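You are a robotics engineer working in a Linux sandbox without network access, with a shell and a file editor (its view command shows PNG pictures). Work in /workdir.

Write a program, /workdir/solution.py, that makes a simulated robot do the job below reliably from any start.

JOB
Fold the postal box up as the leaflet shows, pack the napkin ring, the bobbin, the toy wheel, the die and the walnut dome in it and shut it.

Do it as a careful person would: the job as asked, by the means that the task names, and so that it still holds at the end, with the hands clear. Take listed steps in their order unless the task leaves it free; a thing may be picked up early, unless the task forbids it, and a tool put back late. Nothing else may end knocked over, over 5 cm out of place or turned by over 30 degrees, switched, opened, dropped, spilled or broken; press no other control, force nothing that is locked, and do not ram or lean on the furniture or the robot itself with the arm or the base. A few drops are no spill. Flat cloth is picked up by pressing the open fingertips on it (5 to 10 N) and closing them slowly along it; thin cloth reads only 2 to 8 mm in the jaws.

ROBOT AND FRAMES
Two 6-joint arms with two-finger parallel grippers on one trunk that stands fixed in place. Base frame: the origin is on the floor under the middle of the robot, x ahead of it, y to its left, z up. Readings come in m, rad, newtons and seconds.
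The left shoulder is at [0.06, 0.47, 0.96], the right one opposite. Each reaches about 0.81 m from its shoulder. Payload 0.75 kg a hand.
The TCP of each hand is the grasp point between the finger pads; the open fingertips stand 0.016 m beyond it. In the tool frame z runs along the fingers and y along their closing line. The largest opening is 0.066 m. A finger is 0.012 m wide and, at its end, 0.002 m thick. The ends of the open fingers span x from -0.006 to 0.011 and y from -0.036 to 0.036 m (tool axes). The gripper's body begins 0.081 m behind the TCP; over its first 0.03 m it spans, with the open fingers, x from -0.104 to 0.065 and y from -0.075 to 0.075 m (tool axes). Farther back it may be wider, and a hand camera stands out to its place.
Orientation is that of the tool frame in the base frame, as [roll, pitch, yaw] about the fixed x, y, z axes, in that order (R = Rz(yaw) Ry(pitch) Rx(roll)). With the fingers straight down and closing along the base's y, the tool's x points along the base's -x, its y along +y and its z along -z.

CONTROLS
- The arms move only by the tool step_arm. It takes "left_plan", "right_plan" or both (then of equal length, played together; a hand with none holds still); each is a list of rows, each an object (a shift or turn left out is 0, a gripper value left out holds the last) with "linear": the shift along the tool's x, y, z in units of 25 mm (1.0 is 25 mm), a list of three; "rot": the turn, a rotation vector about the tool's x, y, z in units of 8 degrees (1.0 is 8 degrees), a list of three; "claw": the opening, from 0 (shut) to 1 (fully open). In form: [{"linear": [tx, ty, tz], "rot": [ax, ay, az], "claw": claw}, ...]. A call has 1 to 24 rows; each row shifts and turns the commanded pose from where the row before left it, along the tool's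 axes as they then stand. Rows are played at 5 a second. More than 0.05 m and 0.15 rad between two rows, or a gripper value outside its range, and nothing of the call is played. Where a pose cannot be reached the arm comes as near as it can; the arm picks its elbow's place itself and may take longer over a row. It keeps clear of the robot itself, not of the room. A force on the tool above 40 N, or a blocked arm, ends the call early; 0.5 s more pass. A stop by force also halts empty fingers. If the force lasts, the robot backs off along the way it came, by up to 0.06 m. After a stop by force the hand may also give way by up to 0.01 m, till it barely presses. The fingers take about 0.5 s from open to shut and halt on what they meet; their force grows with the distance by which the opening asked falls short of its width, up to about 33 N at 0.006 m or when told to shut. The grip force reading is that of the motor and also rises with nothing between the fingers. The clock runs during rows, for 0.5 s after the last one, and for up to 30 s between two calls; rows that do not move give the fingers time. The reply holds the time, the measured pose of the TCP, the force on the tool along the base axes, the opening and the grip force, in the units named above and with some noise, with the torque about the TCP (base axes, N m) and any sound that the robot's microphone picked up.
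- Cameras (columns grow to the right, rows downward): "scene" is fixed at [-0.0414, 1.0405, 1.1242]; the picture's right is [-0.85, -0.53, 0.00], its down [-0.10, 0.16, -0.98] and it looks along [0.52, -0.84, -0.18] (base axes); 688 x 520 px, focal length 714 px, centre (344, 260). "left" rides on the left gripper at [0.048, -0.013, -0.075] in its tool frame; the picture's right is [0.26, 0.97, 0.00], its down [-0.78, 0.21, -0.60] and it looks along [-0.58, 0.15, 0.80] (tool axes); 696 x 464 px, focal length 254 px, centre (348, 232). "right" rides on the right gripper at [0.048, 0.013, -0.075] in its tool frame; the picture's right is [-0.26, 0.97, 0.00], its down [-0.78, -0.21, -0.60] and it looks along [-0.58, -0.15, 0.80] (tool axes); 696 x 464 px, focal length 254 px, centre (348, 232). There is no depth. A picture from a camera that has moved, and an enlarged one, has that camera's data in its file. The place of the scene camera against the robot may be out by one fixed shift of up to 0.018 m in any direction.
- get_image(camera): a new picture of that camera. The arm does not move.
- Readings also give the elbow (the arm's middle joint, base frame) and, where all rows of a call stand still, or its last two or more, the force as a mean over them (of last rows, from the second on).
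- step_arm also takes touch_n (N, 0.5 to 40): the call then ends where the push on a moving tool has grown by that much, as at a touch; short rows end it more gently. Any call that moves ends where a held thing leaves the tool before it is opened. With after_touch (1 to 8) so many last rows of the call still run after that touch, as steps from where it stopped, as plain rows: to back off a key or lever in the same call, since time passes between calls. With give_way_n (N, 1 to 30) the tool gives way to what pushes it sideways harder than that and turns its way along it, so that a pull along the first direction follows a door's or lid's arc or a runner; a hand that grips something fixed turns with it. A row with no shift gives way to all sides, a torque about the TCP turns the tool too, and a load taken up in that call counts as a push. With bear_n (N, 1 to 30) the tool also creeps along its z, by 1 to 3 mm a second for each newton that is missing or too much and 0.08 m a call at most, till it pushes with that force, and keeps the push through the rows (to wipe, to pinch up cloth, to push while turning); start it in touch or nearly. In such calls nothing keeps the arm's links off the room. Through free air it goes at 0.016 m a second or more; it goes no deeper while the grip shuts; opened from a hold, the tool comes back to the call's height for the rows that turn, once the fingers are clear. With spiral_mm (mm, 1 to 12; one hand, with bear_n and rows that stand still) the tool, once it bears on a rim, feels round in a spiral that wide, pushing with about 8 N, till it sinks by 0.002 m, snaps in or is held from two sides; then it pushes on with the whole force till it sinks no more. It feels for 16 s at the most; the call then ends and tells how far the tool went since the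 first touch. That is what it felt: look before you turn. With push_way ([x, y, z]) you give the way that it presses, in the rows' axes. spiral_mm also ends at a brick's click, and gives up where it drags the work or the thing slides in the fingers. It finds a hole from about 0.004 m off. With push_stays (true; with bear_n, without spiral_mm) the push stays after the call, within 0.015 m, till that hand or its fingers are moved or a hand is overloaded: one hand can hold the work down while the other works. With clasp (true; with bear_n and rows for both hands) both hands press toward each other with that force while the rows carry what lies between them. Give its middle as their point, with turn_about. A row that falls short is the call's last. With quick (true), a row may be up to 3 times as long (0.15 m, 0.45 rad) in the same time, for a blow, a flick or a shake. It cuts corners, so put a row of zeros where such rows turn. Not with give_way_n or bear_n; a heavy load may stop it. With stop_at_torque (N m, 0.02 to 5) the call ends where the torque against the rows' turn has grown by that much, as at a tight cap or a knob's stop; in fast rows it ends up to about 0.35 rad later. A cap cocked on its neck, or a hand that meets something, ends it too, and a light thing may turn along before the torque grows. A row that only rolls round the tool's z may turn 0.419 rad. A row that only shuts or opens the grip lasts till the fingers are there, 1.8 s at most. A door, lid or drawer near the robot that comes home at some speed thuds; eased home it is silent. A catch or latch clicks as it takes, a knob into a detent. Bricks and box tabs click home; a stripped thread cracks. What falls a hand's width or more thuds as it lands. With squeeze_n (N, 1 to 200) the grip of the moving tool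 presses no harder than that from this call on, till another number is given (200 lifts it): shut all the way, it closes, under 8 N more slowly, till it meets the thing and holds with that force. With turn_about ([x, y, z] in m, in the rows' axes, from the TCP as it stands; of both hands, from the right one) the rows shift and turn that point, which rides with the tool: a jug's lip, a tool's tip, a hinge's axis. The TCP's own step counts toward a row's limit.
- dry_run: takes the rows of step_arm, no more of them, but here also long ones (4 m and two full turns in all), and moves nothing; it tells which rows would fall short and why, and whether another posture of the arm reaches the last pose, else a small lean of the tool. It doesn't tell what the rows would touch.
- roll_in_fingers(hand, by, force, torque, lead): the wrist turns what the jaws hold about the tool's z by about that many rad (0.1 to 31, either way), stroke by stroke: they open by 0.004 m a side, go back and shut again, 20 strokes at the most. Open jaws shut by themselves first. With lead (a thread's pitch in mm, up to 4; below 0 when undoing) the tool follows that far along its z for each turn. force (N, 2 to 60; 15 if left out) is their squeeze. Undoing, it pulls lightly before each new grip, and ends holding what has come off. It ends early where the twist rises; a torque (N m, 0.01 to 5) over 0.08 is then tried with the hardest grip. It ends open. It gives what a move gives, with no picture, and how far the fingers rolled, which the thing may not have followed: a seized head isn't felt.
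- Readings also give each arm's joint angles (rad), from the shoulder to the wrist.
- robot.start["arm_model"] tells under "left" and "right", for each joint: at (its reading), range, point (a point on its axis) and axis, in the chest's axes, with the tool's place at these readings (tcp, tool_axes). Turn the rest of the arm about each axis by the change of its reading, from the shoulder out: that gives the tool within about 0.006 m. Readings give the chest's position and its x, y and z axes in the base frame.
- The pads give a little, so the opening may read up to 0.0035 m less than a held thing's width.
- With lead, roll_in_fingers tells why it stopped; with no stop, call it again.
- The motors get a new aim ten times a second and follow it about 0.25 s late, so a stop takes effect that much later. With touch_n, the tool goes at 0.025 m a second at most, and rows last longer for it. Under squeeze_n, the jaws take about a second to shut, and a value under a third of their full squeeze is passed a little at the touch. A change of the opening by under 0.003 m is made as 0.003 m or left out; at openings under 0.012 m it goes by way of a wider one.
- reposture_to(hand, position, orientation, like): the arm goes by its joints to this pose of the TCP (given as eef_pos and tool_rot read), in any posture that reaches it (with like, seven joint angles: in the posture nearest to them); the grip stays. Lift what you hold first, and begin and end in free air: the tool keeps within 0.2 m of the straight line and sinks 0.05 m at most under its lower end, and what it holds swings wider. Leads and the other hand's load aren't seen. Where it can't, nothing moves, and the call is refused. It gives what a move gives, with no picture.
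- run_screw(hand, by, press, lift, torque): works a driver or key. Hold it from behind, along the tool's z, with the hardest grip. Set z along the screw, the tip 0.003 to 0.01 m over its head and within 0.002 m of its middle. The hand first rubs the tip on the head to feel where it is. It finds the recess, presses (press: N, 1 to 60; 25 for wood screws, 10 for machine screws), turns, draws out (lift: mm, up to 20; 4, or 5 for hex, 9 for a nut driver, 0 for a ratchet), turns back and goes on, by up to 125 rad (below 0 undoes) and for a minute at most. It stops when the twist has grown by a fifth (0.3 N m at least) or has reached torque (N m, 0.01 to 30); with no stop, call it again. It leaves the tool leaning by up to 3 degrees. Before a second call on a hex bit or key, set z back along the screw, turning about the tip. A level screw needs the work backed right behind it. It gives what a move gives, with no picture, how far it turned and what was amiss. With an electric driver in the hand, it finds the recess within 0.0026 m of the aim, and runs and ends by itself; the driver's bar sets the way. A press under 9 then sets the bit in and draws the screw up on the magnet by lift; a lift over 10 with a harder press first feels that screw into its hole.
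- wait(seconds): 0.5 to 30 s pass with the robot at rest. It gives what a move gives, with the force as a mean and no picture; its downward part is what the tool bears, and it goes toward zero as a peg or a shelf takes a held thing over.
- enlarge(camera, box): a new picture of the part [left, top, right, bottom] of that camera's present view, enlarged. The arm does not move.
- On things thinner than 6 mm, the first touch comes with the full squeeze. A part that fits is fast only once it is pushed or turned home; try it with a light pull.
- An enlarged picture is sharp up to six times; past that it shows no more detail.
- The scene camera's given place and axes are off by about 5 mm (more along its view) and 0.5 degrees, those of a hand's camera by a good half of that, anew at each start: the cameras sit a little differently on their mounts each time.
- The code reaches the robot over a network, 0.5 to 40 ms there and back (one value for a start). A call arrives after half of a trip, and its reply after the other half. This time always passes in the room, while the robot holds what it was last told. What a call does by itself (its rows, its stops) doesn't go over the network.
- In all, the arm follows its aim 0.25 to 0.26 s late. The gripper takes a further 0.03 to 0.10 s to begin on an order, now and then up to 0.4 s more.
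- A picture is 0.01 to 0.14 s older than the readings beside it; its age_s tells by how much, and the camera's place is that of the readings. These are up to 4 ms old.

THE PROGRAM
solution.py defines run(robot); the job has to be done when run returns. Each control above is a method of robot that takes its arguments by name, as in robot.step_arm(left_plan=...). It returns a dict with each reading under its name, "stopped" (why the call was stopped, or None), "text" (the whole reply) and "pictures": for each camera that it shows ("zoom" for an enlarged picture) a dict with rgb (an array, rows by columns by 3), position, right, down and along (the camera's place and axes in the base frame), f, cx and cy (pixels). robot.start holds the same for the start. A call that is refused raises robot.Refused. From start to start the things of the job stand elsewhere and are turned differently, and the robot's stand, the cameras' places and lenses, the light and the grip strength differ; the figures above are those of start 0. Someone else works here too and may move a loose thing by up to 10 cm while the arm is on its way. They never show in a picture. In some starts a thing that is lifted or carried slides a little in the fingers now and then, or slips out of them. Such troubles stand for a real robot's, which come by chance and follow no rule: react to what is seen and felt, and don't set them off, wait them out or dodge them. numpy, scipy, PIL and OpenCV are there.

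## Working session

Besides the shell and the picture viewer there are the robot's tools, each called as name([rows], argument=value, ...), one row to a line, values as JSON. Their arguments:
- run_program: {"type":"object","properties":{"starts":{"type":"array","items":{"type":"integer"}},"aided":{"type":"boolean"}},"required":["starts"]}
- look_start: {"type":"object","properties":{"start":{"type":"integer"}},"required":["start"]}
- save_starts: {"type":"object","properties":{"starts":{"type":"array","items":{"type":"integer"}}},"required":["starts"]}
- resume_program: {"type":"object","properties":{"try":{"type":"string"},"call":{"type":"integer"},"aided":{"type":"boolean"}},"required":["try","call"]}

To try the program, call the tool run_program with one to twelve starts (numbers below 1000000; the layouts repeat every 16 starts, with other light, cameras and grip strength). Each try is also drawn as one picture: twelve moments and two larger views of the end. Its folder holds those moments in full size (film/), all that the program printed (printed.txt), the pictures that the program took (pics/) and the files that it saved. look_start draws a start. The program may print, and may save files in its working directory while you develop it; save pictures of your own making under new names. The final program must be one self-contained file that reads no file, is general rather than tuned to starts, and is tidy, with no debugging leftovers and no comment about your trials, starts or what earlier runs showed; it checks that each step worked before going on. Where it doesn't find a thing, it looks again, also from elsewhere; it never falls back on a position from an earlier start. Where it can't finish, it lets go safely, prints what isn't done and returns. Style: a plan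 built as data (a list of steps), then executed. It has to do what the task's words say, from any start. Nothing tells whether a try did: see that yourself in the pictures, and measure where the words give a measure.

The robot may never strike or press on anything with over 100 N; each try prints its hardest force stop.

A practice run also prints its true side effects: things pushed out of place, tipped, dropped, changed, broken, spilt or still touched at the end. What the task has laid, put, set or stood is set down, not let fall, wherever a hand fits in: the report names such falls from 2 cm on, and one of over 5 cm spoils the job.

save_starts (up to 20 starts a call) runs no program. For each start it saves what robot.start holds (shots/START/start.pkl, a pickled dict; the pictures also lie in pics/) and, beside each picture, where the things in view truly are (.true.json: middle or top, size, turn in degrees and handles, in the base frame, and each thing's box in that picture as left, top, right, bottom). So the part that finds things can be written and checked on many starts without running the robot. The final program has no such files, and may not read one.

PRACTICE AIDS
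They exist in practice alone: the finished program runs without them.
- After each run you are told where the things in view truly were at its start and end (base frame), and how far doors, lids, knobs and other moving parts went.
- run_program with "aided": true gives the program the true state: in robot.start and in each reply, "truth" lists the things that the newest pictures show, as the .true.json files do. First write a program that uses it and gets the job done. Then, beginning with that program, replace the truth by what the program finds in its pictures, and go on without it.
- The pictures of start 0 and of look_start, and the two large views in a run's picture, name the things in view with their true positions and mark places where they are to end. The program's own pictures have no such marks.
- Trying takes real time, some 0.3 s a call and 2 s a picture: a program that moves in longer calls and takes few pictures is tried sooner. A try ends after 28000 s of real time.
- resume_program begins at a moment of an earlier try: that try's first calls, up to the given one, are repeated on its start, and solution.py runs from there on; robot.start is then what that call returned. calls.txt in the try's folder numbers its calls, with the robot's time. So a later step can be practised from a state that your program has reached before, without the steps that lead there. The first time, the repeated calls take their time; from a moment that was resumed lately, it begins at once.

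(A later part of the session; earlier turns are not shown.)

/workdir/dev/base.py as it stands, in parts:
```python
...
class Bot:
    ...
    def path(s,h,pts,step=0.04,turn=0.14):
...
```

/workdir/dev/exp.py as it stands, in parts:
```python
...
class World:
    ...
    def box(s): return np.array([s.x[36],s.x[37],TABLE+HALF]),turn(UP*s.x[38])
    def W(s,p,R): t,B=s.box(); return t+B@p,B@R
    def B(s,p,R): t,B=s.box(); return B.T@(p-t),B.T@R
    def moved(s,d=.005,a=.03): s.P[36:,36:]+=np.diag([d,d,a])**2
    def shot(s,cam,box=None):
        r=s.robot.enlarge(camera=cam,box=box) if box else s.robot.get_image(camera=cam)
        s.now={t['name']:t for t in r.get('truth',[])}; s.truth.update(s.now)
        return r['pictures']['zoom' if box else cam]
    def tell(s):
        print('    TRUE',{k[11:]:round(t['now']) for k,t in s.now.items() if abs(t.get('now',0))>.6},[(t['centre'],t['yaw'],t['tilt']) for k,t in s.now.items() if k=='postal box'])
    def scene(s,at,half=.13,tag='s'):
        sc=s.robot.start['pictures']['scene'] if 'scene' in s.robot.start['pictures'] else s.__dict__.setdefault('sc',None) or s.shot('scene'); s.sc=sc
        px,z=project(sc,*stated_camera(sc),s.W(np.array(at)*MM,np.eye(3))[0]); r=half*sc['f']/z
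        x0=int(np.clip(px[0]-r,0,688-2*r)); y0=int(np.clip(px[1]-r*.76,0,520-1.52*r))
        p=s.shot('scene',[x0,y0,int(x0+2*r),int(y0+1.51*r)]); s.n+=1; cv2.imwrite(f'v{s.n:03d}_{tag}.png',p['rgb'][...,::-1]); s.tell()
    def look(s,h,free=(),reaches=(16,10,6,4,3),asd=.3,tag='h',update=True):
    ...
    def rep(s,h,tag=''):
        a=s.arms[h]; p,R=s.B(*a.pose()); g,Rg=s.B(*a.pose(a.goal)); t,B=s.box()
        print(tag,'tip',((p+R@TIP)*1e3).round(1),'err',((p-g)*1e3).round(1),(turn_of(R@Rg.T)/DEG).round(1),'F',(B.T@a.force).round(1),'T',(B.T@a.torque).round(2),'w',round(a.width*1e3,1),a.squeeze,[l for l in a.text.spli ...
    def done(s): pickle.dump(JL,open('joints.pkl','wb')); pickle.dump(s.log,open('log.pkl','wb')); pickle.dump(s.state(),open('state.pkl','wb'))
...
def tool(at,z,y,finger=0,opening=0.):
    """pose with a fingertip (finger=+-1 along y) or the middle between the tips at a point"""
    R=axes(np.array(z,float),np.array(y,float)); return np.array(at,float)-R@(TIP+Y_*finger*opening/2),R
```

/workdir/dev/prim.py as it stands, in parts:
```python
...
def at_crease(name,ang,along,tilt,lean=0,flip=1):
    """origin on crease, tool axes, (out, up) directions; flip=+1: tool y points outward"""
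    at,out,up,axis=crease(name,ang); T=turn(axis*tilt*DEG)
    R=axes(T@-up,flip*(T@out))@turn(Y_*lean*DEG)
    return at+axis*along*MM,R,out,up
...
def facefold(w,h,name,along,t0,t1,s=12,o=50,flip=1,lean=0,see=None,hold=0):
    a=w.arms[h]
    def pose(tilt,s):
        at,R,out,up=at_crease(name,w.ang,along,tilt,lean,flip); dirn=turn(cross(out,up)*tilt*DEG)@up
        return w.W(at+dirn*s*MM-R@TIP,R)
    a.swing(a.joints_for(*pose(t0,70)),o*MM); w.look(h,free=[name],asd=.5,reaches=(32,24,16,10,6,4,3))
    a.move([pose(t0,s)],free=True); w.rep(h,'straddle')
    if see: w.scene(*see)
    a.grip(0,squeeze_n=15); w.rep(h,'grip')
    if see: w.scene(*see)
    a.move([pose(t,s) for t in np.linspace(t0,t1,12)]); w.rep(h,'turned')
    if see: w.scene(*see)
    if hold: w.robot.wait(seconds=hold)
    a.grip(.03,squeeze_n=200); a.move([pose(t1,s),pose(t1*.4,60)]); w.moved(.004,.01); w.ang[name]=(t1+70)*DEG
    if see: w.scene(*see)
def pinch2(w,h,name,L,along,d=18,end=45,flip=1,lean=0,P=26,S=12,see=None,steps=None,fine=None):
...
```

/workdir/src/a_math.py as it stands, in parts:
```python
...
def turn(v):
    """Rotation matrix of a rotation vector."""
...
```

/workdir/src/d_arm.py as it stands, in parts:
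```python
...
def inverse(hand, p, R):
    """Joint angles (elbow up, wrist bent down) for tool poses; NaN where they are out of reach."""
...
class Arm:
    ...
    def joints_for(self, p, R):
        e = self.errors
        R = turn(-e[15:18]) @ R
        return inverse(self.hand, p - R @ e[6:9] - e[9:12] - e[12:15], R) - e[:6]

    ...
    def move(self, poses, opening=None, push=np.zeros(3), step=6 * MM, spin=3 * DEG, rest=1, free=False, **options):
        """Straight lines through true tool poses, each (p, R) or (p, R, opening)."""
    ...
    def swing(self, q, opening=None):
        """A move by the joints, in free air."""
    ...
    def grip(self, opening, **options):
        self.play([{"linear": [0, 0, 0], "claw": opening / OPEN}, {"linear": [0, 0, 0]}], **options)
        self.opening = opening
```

```bash
cd /workdir/runs/; grep -h -E "TRIAL|rest" 016*/out.txt
```

```text
TRIAL right lid wing the right arm was stopped: stopped in row 2 (right hand): the force on the tool passed its limit at 48 N (the readings are from after the stop); the commanded pose is now the measured one
TRIAL right lid wing the right arm was stopped: stopped in row 3 (right hand): the force on the tool passed its limit at 40 N (the readings are from after the stop); the commanded pose is now the measured one
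TRIAL right lid wing 3 31 14 -> 21.9 sq[1.8 0.3|4.7 -0.8 F29,31 T-0.75 S12] 4[4.1 4.9|7.7 -0.1 F27,27 T-0.74 S14] 10[3.2 7.9|7.4 -0.1 F32,33 T-0.66 S13] 16[2.2 10.9|7.0 -0.2 F37,39 T-0.59 S13]
  rest 9.9
TRIAL right side 16 31 17 -> 22.0 sq[-0.3 0.3|-12.7 -0.5 F28,28 T-0.85 S15] 4[-0.6 6.3|-11.8 -0.1 F25,26 T-0.83 S15] 10[-2.2 11.2|-12.1 -0.5 F31,35 T-0.92 S15] 16[-6.7 15.9|-15.1 -0.5 F32,36 T-0.70 S14]
  rest 5.1
TRIAL lid flap 16 31 17 -> 0.7 sq[-0.7 0.0|-16.8 -1.0 F30,30 T-0.81 S15] 4[-2.0 4.9|-17.7 -0.6 F18,21 T-0.51 S16] 10[-5.5 8.5|-20.3 -0.4 F21,23 T-0.53 S15] 16[-39.9 5.9|-23.9 -0.2 F21,23 T-0.15 S0]
  rest 0.7
TRIAL lid flap 16 31 17 -> 1.0 sq[-2.1 -0.0|-16.1 -1.1 F31,31 T-0.80 S15] 4[-2.7 5.2|-16.1 -0.6 F14,16 T-0.31 S15] 10[-31.2 4.7|-15.4 -0.4 F10,11 T0.11 S0]
  rest 1.0
TRIAL lid flap 3 31 14 -> 14.6 sq[-0.3 0.1|-2.6 -1.1 F34,34 T-0.62 S15] 4[-1.1 4.3|-2.9 -0.5 F15,19 T-0.30 S14] 10[-4.7 6.6|-6.1 -0.6 F19,22 T-0.34 S12] 16[-9.1 8.8|-9.6 -0.5 F26,30 T-0.40 S12]
  rest 0.1
TRIAL lid flap 3 31 18 -> 0.2 sq[-6.8 0.4|-1.8 -1.1 F30,30 T-0.57 S18] 4[-29.3 2.3|4.7 -0.7 F15,17 T-0.05 S18]
  rest 0.1
TRIAL right lid wing the right arm was stopped: stopped in row 3 (right hand): the force on the tool passed its limit at 40 N (the readings are from after the stop); the commanded pose is now the measured one
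TRIAL right lid wing 16 31 17 -> 31.9 sq[0.1 -0.5|-14.8 -1.0 F29,29 T-0.66 S16] 4[-0.3 5.2|-13.2 -0.7 F23,24 T-0.77 S16] 10[-1.8 9.7|-13.3 -0.9 F30,32 T-0.76 S15] 16[-3.9 14.2|-13.5 -1.0 F34,40 T-0.58 S12]
  rest 11.6
TRIAL right side 16 31 17 -> 22.6 sq[0.2 -0.2|-14.1 -0.7 F27,28 T-0.96 S16] 4[-0.2 5.9|-12.9 -0.7 F27,28 T-0.92 S16] 10[-1.6 11.3|-13.1 -0.5 F32,35 T-0.95 S15] 16[-4.6 16.1|-14.4 -0.5 F32,37 T-0.79 S14]
  rest 5.0
TRIAL lid flap 16 31 17 -> 19.0 sq[-0.4 0.2|-16.5 -0.9 F30,30 T-0.76 S15] 4[-2.2 4.9|-17.7 -0.5 F15,18 T-0.43 S14] 10[-6.7 8.2|-21.6 -0.6 F19,22 T-0.48 S15] 16[-11.0 11.4|-24.8 -0.5 F28,30 T-0.58 S14]
  rest 3.6
```

```bash
cd /workdir; cat >> dev/prim.py <<'E'
def true_angle(w,name,see):
    w.scene(*see); t=w.now.get('postal box '+name); 
    if t: w.ang[name]=t['now']*DEG
    return w.ang[name]/DEG
def poser(w,name,along,lean,flip):
    def pose(tilt,o,v,z,f=-1):
        at,R,out,up=at_crease(name,w.ang,along,tilt,lean,flip)
        return w.W(at+(out*v+up*z)*MM-R@(TIP+Y_*f*flip*o*MM/2),R)
    return pose
def clamp(w,h,name,L,along,see,d=14,end=45,flip=1,lean=0,P=18,S=12):
    a=w.arms[h]; o0=min(66,L+d+6); d=o0-L-6; pose=poser(w,name,along,lean,flip); t=-np.arcsin(2.3/o0)/DEG
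    a.swing(a.joints_for(*pose(t,o0,-d,70)),o0*MM); w.look(h,free=[name])
    a.move([pose(t,o0,-d,14)],free=True); w.look(h,free=[name])
    a.move([pose(t,o0,-d,1.5)],step=3*MM,rest=0); a.move([pose(t,o0,-d,1.5)],push=-UP*P,rest=0)
    a.grip(0,squeeze_n=S); w.rep(h,'sq'); at,_,out,up=at_crease(name,w.ang,along,0); w.scene(*see)
    for t in np.arange(5,40,5):
        p,R=w.B(*a.pose()); o=a.width/MM; v=(p+R@(TIP-Y_*flip*a.width/2)-at)@out/MM
        if o<8: break
        a.move([pose(t,o,v,1.5+2*np.sin(t*DEG))],push=-UP*P,rest=2); w.rep(h,f'clamp {t} {v:.1f}'); w.scene(*see)
    p,R=w.B(*a.pose()); o=a.width/MM; v=(p+R@(TIP-Y_*flip*a.width/2)-at)@out/MM
    a.move([pose(tt,o,v,2+3*np.sin(tt*DEG)) for tt in np.linspace(t,end,5)]); w.rep(h,'over'); w.scene(*see)
    a.grip(.03,squeeze_n=200); a.move([pose(end,30,v-8,12),pose(10,40,v-12,30),pose(5,40,v-8,65)]); w.moved(.004,.01)
    print('  REST',true_angle(w,name,see))
def rollover(w,h,name,L,along,see,flip=1,lean=0,P=12,hold=0):
    a=w.arms[h]; pose=poser(w,name,along,lean,flip); d=L+4
    a.swing(a.joints_for(*pose(0,66,-d,70)),.066); w.look(h,free=[name],asd=.5,reaches=(32,24,16,10,6,4,3))
    a.move([pose(3,66,-d,1.5)],rest=0); a.move([pose(5,66,-d,1.5)],push=-UP*P,rest=0); w.scene(*see)
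    for t,o in ((14,58),(24,52),(30,45),(30,38),(28,30),(22,23),(14,20)):
        a.move([(*pose(t,o,-d,1.5+2*np.sin(t*DEG)),o*MM)],push=-UP*P,rest=1); w.rep(h,f'roll {t} {o}'); w.scene(*see)
    if hold: w.robot.wait(seconds=hold)
    a.move([(*pose(25,40,-d,8),.04),(*pose(15,60,-d,25),.06),(*pose(5,60,-d,70),.06)]); w.moved(.004,.01)
    print('  REST',true_angle(w,name,see))
E
cat > solution.py <<'E'
import sys; sys.path.insert(0,'/workdir/dev')
from prim import *
def run(robot):
    w=World(robot); a=w.arms['right']; h='right'
    try:
        for at,z,y in (((-.05,0,.16),(0,0,-1),(1,0,0)),((-.12,.03,.12),(.3,-.3,-1),(1,-1,0)),((-.2,0.03,.1),(0,-.3,-1),(0,-1,0)),((-.2,0.05,.08),(0,.3,-1),(0,-1,0))):
            a.swing(a.joints_for(*w.W(*tool(at,z,y)))); w.look(h,reaches=(32,32,24,16,10,6,4,3))
        for n,L,al,fl,see,end in (('right lid wing',35,-14,-1,((-225,80,20),.07),44),('right side',43,-55,-1,((-50,80,20),.09),36)):
          for d,P,S in ((16,28,16),(16,29,17),(16,30,17),(3,28,14)):
            try:
                if pinch2(w,h,n,L,al,flip=fl,d=d,P=P,S=S,steps=[(0,2,4),(7,10),(13,16)]): break
            except Failed as e:
                print('TRIAL',n,e); a.grip(.066,squeeze_n=200); p,R=a.pose(); a.move([(p+UP*.04,R)]); w.moved()
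          clamp(w,h,n,L,al,see,flip=fl,end=end)
          rollover(w,h,n,L,al,see,flip=fl)
          robot.wait(seconds=20); true_angle(w,n,see)
    finally: w.done()
E
```

```text
(no output)
```

run_program(starts=[14], aided=true)

```text
start 14: the program crashed; ended at 160 s after 120 calls; force stops 0; side effects: none; picture: runs/017_start14/film.png
truly, at the start (base frame, m): postal box middle [0.531, -0.196, 0.741], turned -175.0 degrees; napkin ring middle [0.456, 0.033, 0.754], turned -90.0 degrees; postal box inside top [0.531, -0.197, 0.743], turned -175.0 degrees; bobbin middle [0.549, 0.169, 0.756], turned -86.0 degrees; toy wheel middle [0.604, 0.059, 0.75], turned -82.0 degrees; die middle [0.572, 0.23, 0.755], turned -72.0 degrees; walnut dome middle [0.642, 0.137, 0.754], turned -84.0 degrees; postal box right side middle [0.428, -0.205, 0.741], turned to 0.0 degrees (shut 90.0, open 0.0); postal box right front ear middle [0.418, -0.095, 0.741], turned to -0.0 degrees (shut 90.0, open 0.0); postal box right back ear middle [0.438, -0.312, 0.741], turned to 0.0 degrees (shut 90.0, open 0.0); postal box front wall middle [0.521, -0.088, 0.741], turned to -0.0 degrees (shut 90.0, open 0.0); postal box wall top middle [0.519, -0.063, 0.741], turned to 0.0 degrees (shut 90.0, open 0.0); postal box inner wall middle [0.517, -0.039, 0.741], turned to 0.0 degrees (shut 90.0, open 0.0); postal box back wall middle [0.54, -0.304, 0.741], turned to -0.0 degrees (shut 90.0, open 0.0); brass corner pin middle [0.347, 0.433, 0.788], turned -90.0 degrees; brass corner pin middle [0.299, 0.433, 0.788], turned -90.0 degrees
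truly, at the end (base frame, m): postal box middle [0.568, -0.188, 0.741], turned -172.0 degrees; napkin ring middle [0.456, 0.033, 0.754], turned -90.0 degrees; bobbin middle [0.549, 0.169, 0.756], turned -86.0 degrees; toy wheel middle [0.604, 0.059, 0.75], turned -82.0 degrees; die middle [0.572, 0.23, 0.755], turned -72.0 degrees; walnut dome middle [0.642, 0.137, 0.754], turned -84.0 degrees; postal box right back ear middle [0.482, -0.308, 0.749], turned to 0.2 degrees (shut 90.0, open 0.0); postal box right side middle [0.467, -0.202, 0.749], turned to 20.5 degrees (shut 90.0, open 0.0); postal box back wall middle [0.583, -0.295, 0.742], turned to 0.1 degrees (shut 90.0, open 0.0); postal box right lid wing middle [0.506, -0.412, 0.747], turned to 18.8 degrees (shut 90.0, open 0.0); postal box right front ear middle [0.452, -0.092, 0.749], turned to 0.0 degrees (shut 90.0, open 0.0); postal box lid middle [0.597, -0.397, 0.742], turned to -0.1 degrees (shut 90.0, open 0.0); postal box front wall middle [0.553, -0.08, 0.742], turned to 0.7 degrees (shut 90.0, open 0.0); postal box left back ear middle [0.685, -0.28, 0.742], turned to 0.2 degrees (shut 90.0, open 0.0); postal box left side middle [0.67, -0.173, 0.742], turned to 0.4 degrees (shut 90.0, open 0.0); postal box wall top middle [0.55, -0.056, 0.742], turned to -0.0 degrees (shut 90.0, open 0.0)
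truly, parts that move: postal box right side turns from 90 (shut) to 0 (open) degrees: 0 at the start, 0 to 45.3 on the way, 20.5 at the end; postal box right front ear turns from 90 (shut) to 0 (open) degrees: -0 at the start, -0 to -0 on the way, 0 at the end; postal box right back ear turns from 90 (shut) to 0 (open) degrees: 0 at the start, 0 to 0.2 on the way, 0.2 at the end; postal box front wall turns from 90 (shut) to 0 (open) degrees: -0 at the start, -0 to 0.9 on the way, 0.7 at the end; postal box wall top turns from 90 (shut) to 0 (open) degrees: 0 at the start, 0 to 0 on the way, -0 at the end; postal box inner wall turns from 90 (shut) to 0 (open) degrees: 0 at the start, 0 to 0 on the way, 0 at the end; postal box back wall turns from 90 (shut) to 0 (open) degrees: -0 at the start, -0.2 to 0.4 on the way, 0.1 at the end; postal box left side turns from 90 (shut) to 0 (open) degrees: 0 at the start, 0 to 0.4 on the way, 0.4 at the end
Traceback (most recent call last):
  File "solution.py", line 14, in run
    clamp(w,h,n,L,al,see,flip=fl,end=end)
    ~~~~~^^^^^^^^^^^^^^^^^^^^^^^^^^^^^^^^
  File "/workdir/dev/prim.py", line 93, in clamp
    a.grip(.03,squeeze_n=200); a.move([pose(end,30,v-8,12),pose(10,40,v-12,30),pose(5,40,v-8,65)]); w.moved(.004,.01)
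                               ~~~~~~^^^^^^^^^^^^^^^^^^^^^^^^^^^^^^^^^^^^^^^^^^^^^^^^^^^^^^^^^^^^^
  File "/workdir/src/d_arm.py", line 132, in move
    raise Failed(f"out of the {self.hand} arm's reach")
exp.Failed: out of the right arm's reach
```

```bash
cd /workdir/runs/017_start14; tail -n +15 out.txt | grep -v look | sed 's/err.*F \[/F [/; s/\[(\[0.*//' | paste -sd' ' | sed 's/ \(sq tip\|clamp\|over\|roll\|REST\|TRIAL\)/\n\1/g' | tr -s ' ' | cut -c1-260
```

```text
TRIAL right lid wing 16 28 16 -> 24.8 sq[0.2 0.2|-13.0 -0.3 F25,26 T-0.73 S14] 4[-0.3 5.4|-11.9 -0.4 F22,23 T-0.73 S14] 10[-1.5 9.9|-11.9 -0.5 F30,34 T-0.81 S15] 16[-3.6 14.5|-12.4 -0.2 F32,37 T-0.59 S15] rest 6.7 TRUE {'right lid wing': 7} TRUE {'right lid wi
sq tip [-224.4 89.8 -0. ] F [ 0.3 -5.4 19.4] T [-0.56 -0.11 0. ] w 47.4 11.6 [] TRUE {'right lid wing': 7} 
clamp 5 -10.8 tip [-224.3 90.2 3.2] F [ 0.8 6.2 17. ] T [-0.58 -0.07 -0.02] w 45.3 10.6 [] TRUE {'right lid wing': 17} 
clamp 10 -9.4 tip [-224.5 89.2 5.1] F [ 0.9 8. 18.7] T [-0.56 -0.08 -0.06] w 44.9 12.0 [] TRUE {'right lid wing': 24} 
clamp 15 -9.9 tip [-224.7 88.9 6.8] F [ 1.3 10.6 20.5] T [-0.55 -0.09 -0.02] w 44.2 9.8 [] TRUE {'right lid wing': 30} 
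clamp 20 -9.5 tip [-224.6 87.5 8.5] F [ 0.5 13.7 22.7] T [-0.41 -0.11 0.01] w 43.5 10.9 [] TRUE {'right lid wing': 38} 
clamp 25 -10.0 tip [-224.9 85.2 10.1] F [ 0.6 13.8 23.5] T [-0.2 -0.12 0.07] w 42.6 11.3 [] TRUE {'right lid wing': 44} 
clamp 30 -11.2 tip [-225.1 81.6 11.4] F [ 0.6 15.5 25. ] T [-0.22 -0.18 0.07] w 41.2 10.7 [] TRUE {'right lid wing': 49} 
clamp 35 -13.4 tip [-225.4 76.5 12.6] F [ 0.4 16.7 26. ] T [-0.13 -0.23 0.08] w 40.0 10.3 [] TRUE {'right lid wing': 55} 
over tip [-225.9 73.2 17.5] F [-0. 5.7 2. ] T [-0.03 0.03 -0.02] w 4.6 0.0 [] TRUE {'right lid wing': 25} TRUE {'right lid wing': 25} 
REST 25.3 TRUE {'right lid wing': 25} TRUE {'right lid wing': 10, 'right side': 1} 
roll 14 58 tip [-226.6 66.2 7.9] F [-0.7 8.7 14.7] T [-0.36 -0.07 -0.01] w 57.3 0.0 [] TRUE {'right lid wing': 19, 'right side': 1} 
roll 24 52 tip [-226.6 60.7 11.4] F [-0.3 13.1 16.9] T [-0.28 -0.09 0.02] w 51.1 0.1 [] TRUE {'right lid wing': 19, 'right side': 1} 
roll 30 45 tip [-226.7 55.1 11.7] F [ 0.2 13.1 15.9] T [-0.16 -0.14 0. ] w 42.8 0.1 [] TRUE {'right lid wing': 19, 'right side': 1} 
roll 30 38 tip [-226.3 53.4 10.1] F [-0.3 13.1 18. ] T [-0.14 -0.09 0.04] w 35.2 0.0 [] TRUE {'right lid wing': 19, 'right side': 1} 
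roll 28 30 tip [-226.2 49.2 7.7] F [-0.4 -2.8 10.4] T [ 0.18 -0.09 0. ] w 28.5 0.1 [] TRUE {'right lid wing': 19, 'right side': 1} 
roll 22 23 tip [-225.9 47.7 5.6] F [-0.9 -2.5 10.4] T [0.15 0.01 0.01] w 23.9 0.1 [] TRUE {'right lid wing': 19, 'right side': 1} 
roll 14 20 tip [-225.8 47. 3.5] F [-0.6 -5.1 9. ] T [ 0.07 0.01 -0.03] w 20.2 0.0 [] TRUE {'right lid wing': 19, 'right side': 1} TRUE {'right lid wing': 19, 'right side': 1} 
REST 18.7 TRUE {'right lid wing': 19, 'right side': 1} TRUE {'right side': 1, 'right lid wing': 19} TRUE {'right side': 1, 'right lid wing': 19} 
TRIAL right side 16 28 16 -> 22.9 sq[0.6 0.1|-12.7 -0.7 F26,27 T-0.81 S14] 4[0.7 5.9|-9.1 -0.6 F20,20 T-0.83 S15] 10[-0.7 11.2|-9.1 -0.6 F26,27 T-0.85 S14] 16[-2.6 15.7|-9.5 -0.8 F30,33 T-0.74 S14] rest 5.6 TRUE {'right side': 6, 'right lid wing': 19} TRUE {'r
sq tip [-54.9 97.5 0.2] F [ 1.9 -6. 21.4] T [-0.36 0.03 -0.02] w 56.4 9.8 [] TRUE {'right side': 6, 'right lid wing': 19} 
clamp 5 -12.2 tip [-54.9 97.6 3.6] F [-1.7 7.3 18.8] T [-0.71 -0.09 0.01] w 55.2 10.2 [] TRUE {'right side': 16, 'right lid wing': 19} 
clamp 10 -11.4 tip [-55. 96.7 5.9] F [-1.8 9.1 19.9] T [-0.72 -0.06 -0.01] w 54.7 11.6 [] TRUE {'right side': 22, 'right lid wing': 19} 
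clamp 15 -11.8 tip [-55.1 95.7 8.3] F [-1.4 12. 21.4] T [-0.63 -0.01 -0.02] w 54.1 9.9 [] TRUE {'right side': 28, 'right lid wing': 19} 
clamp 20 -12.0 tip [-55.2 93.1 10. ] F [-1.8 14.3 22.4] T [-0.49 -0.11 -0.01] w 53.1 10.4 [] TRUE {'right side': 35, 'right lid wing': 19} 
clamp 25 -13.5 tip [-55.4 89.1 12.2] F [-1.5 15. 23.3] T [-0.36 -0.12 0.03] w 52.2 10.8 [] TRUE {'right side': 41, 'right lid wing': 19} 
clamp 30 -16.2 tip [-55.8 83.6 13.3] F [-1.4 15.3 24.5] T [-0.3 -0.06 0.12] w 49.0 10.1 [] TRUE {'right side': 45, 'right lid wing': 19, 'front wall': 1} 
clamp 35 -19.5 tip [-56.1 75.8 13.7] F [-1.7 16.1 24.9] T [-0.18 -0.1 0.09] w 43.5 8.8 [] TRUE {'right side': 45, 'right lid wing': 19, 'front wall': 1} 
over tip [-54.8 73.8 15.3] F [ 0.1 -1.3 0.9] T [ 0.04 0. -0.03] w 0.0 0.1 [] TRUE {'right side': 20, 'right lid wing': 19, 'front wall': 1} 
```

```bash
cd /workdir; cat >> dev/prim.py <<'E'
def drag(w,h,at,shift,y=(1,0,0),P=10):
    a=w.arms[h]; p,R=w.W(*tool(np.array([*at,1.5])*MM,-UP,y)); a.swing(a.joints_for(p+UP*.05,R),.004); w.look(h)
    a.move([(p,R)],rest=0); a.move([(p,R)],push=-UP*P); p0=a.pose()[0]; a.move([(p+shift,R)],push=-UP*P,step=10*MM); w.rep(h,'dragged'); p1=a.pose()[0]
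    a.move([(p1+UP*.1,R)],opening=.066); w.x[36:38]+=(p1-p0)[:2]; w.moved(.01,.03); print('hand moved',p1-p0); w.look(h,reaches=(48,32,32,24,16,10,6,4,3))
def pinch3(w,h,name,L,along,d=20,end=45,flip=1,lean=0,P=16,S=10):
    a=w.arms[h]; o0=min(66,L+d+5); d=o0-L-5; pose=poser(w,name,along,lean,flip); t=-np.arcsin(2.3/o0)/DEG
    a.swing(a.joints_for(*pose(t,o0,-d,50)),o0*MM); w.look(h,free=[name])
    a.move([pose(t,o0,-d,1.5)],step=4*MM,rest=0); a.move([pose(t,o0,-d,1.5)],push=-UP*P,rest=0)
    a.grip(0,squeeze_n=S); at,_,out,up=at_crease(name,w.ang,along,0)
    p,R=w.B(*a.pose()); o=a.width/MM; v=(p+R@(TIP-Y_*flip*a.width/2)-at)@out/MM
    for t in np.linspace(0,end,4)[1:]:
        o=a.width/MM; a.move([pose(tt,o,v,1.5+2*np.sin(tt*DEG)) for tt in (t-10,t-5,t)],push=-UP*P,rest=0); w.rep(h,f'pinch3 {t}')
    w.shot(h); w.tell()
    o=a.width/MM; a.move([pose(end,o,v,4)],rest=0); a.grip(.066,squeeze_n=200); p,R=a.pose(); a.move([(p+UP*.04,R)]); w.moved(.004,.01); w.ang[name]=25*DEG
def face(w,h,name,L,along,see,t0=-35,t1=45,flip=1,lean=0,depth=18,hold=0):
    a=w.arms[h]; pose=poser(w,name,along,lean,flip); s=L-depth
    def on(t,s,o=0): return pose(t,o,-s*np.sin(t*DEG),s*np.cos(t*DEG),0)
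    a.swing(a.joints_for(*pose(t0,24,L+15,45,0)),.024); w.look(h,free=[name],asd=.3,reaches=(32,24,16,10,6,4,3))
    f=w.ang[name]; E=np.array([L*np.cos(f),L*np.sin(f)]); z=np.array([np.sin(t0*DEG),-np.cos(t0*DEG)]); c=np.array([np.cos(t0*DEG),np.sin(t0*DEG)])
    lo=E+z*depth+c*4; lo=lo-z*max(0,(1.5-lo[1])/-z[1]); print('lower tip',lo,'flap',f/DEG)
    a.move([pose(t0,24,*(lo+(20,8)),1),pose(t0,24,*lo,1)],step=4*MM); w.rep(h,'straddle'); w.scene(*see)
    a.grip(0,squeeze_n=20); w.rep(h,'grip'); w.scene(*see)
    at,_,out,up=at_crease(name,w.ang,along,0); p,R=w.B(*a.pose()); m=p+R@TIP-at; s=m@up/MM/np.cos(t0*DEG); dv=m@out/MM+s*np.sin(t0*DEG); print('s',s,'dv',dv)
    t,B=w.box(); w.x[36:38]+=(B@out*dv*MM)[:2]
    for ts in np.array_split(np.linspace(t0,t1,16),4):
        a.move([on(t,s) for t in ts],rest=0); w.rep(h,f'face {ts[-1]:.0f}'); w.scene(*see)
    if hold: w.robot.wait(seconds=hold)
    a.move([on(t,s) for t in np.linspace(t1,t1-50,8)]); w.scene(*see)
    a.grip(.03,squeeze_n=200); a.move([on(t1-50,65)]); w.moved(.004,.01); print('  REST',true_angle(w,name,see))
E
cat > solution.py <<'E'
import sys; sys.path.insert(0,'/workdir/dev')
from prim import *
def run(robot):
    w=World(robot); a=w.arms['right']; h='right'
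    try:
        for at,z,y in (((-.05,0,.16),(0,0,-1),(1,0,0)),((-.12,.03,.12),(.3,-.3,-1),(1,-1,0)),((-.2,0.03,.1),(0,-.3,-1),(0,-1,0)),((-.2,0.05,.08),(0,.3,-1),(0,-1,0))):
            a.swing(a.joints_for(*w.W(*tool(at,z,y)))); w.look(h,reaches=(32,32,24,16,10,6,4,3))
        drag(w,h,(-40,20),np.array([-.025,-.12,0]),y=(0,-1,0))
        for n,L,al,fl,see,end,lean in (('right side',43,0,-1,((0,80,20),.09),42,-15),):
          for d,P,S in ((16,28,16),(16,29,17),(16,30,17),(3,28,14)):
            try:
                if pinch2(w,h,n,L,al,flip=fl,d=d,P=P,S=S,steps=[(0,2,4),(7,10),(13,16)]): break
            except Failed as e:
                print('TRIAL',n,e); a.grip(.066,squeeze_n=200); p,R=a.pose(); a.move([(p+UP*.04,R)]); w.moved()
          pinch3(w,h,n,L,al,flip=fl,end=end)
          face(w,h,n,L,al,see,flip=fl,lean=lean,depth=22)
          robot.wait(seconds=20); true_angle(w,n,see)
    finally: w.done()
E
python - <<'E'
import sys; sys.path.insert(0,'/workdir/dev')
from prim import *
B=turn(UP*95*DEG); t=np.array([.51,-.316,.7415])
for n,al,l in (('right side',0,-15),('right side',0,-30)):
  for tilt in (-35,-22,0,25,45):
    at,R,out,up=at_crease(n,{},al,tilt,l,-1); print(n,tilt,inverse('right',t+B@(at-R@TIP-R[:,2]*.02),B@R).round(2))
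E
cat > dev/show.sh <<'E'
tail -n +${2:-15} /workdir/runs/$1*/out.txt | grep -v "  look" | sed 's/\[(\[0.*//; s/ \[\]$//' | tr -s ' ' | paste -sd'~' | sed 's/~ TRUE//g; s/~/\n/g' | cut -c1-${3:-200}
E
```

```text
right side -35 [ 0.69  0.45  2.29 -1.51  0.56 -2.63]
right side -22 [ 0.62  0.43  2.14 -0.89  0.55  2.92]
right side 0 [ 0.51  0.55  1.82 -0.3   0.91  2.2 ]
right side 25 [ 0.43  0.82  1.35 -0.11  1.46  1.9 ]
right side 45 [ 0.4   1.14  0.87 -0.04  1.95  1.77]
right side -35 [ 0.81  0.58  2.1  -1.19  0.86 -2.82]
right side -22 [ 0.74  0.57  1.98 -0.88  0.88  3.  ]
right side 0 [ 0.63  0.66  1.69 -0.49  1.13  2.41]
right side 25 [ 0.54  0.91  1.27 -0.29  1.58  2.  ]
right side 45 [ 0.5   1.2   0.8  -0.24  2.02  1.76]
```

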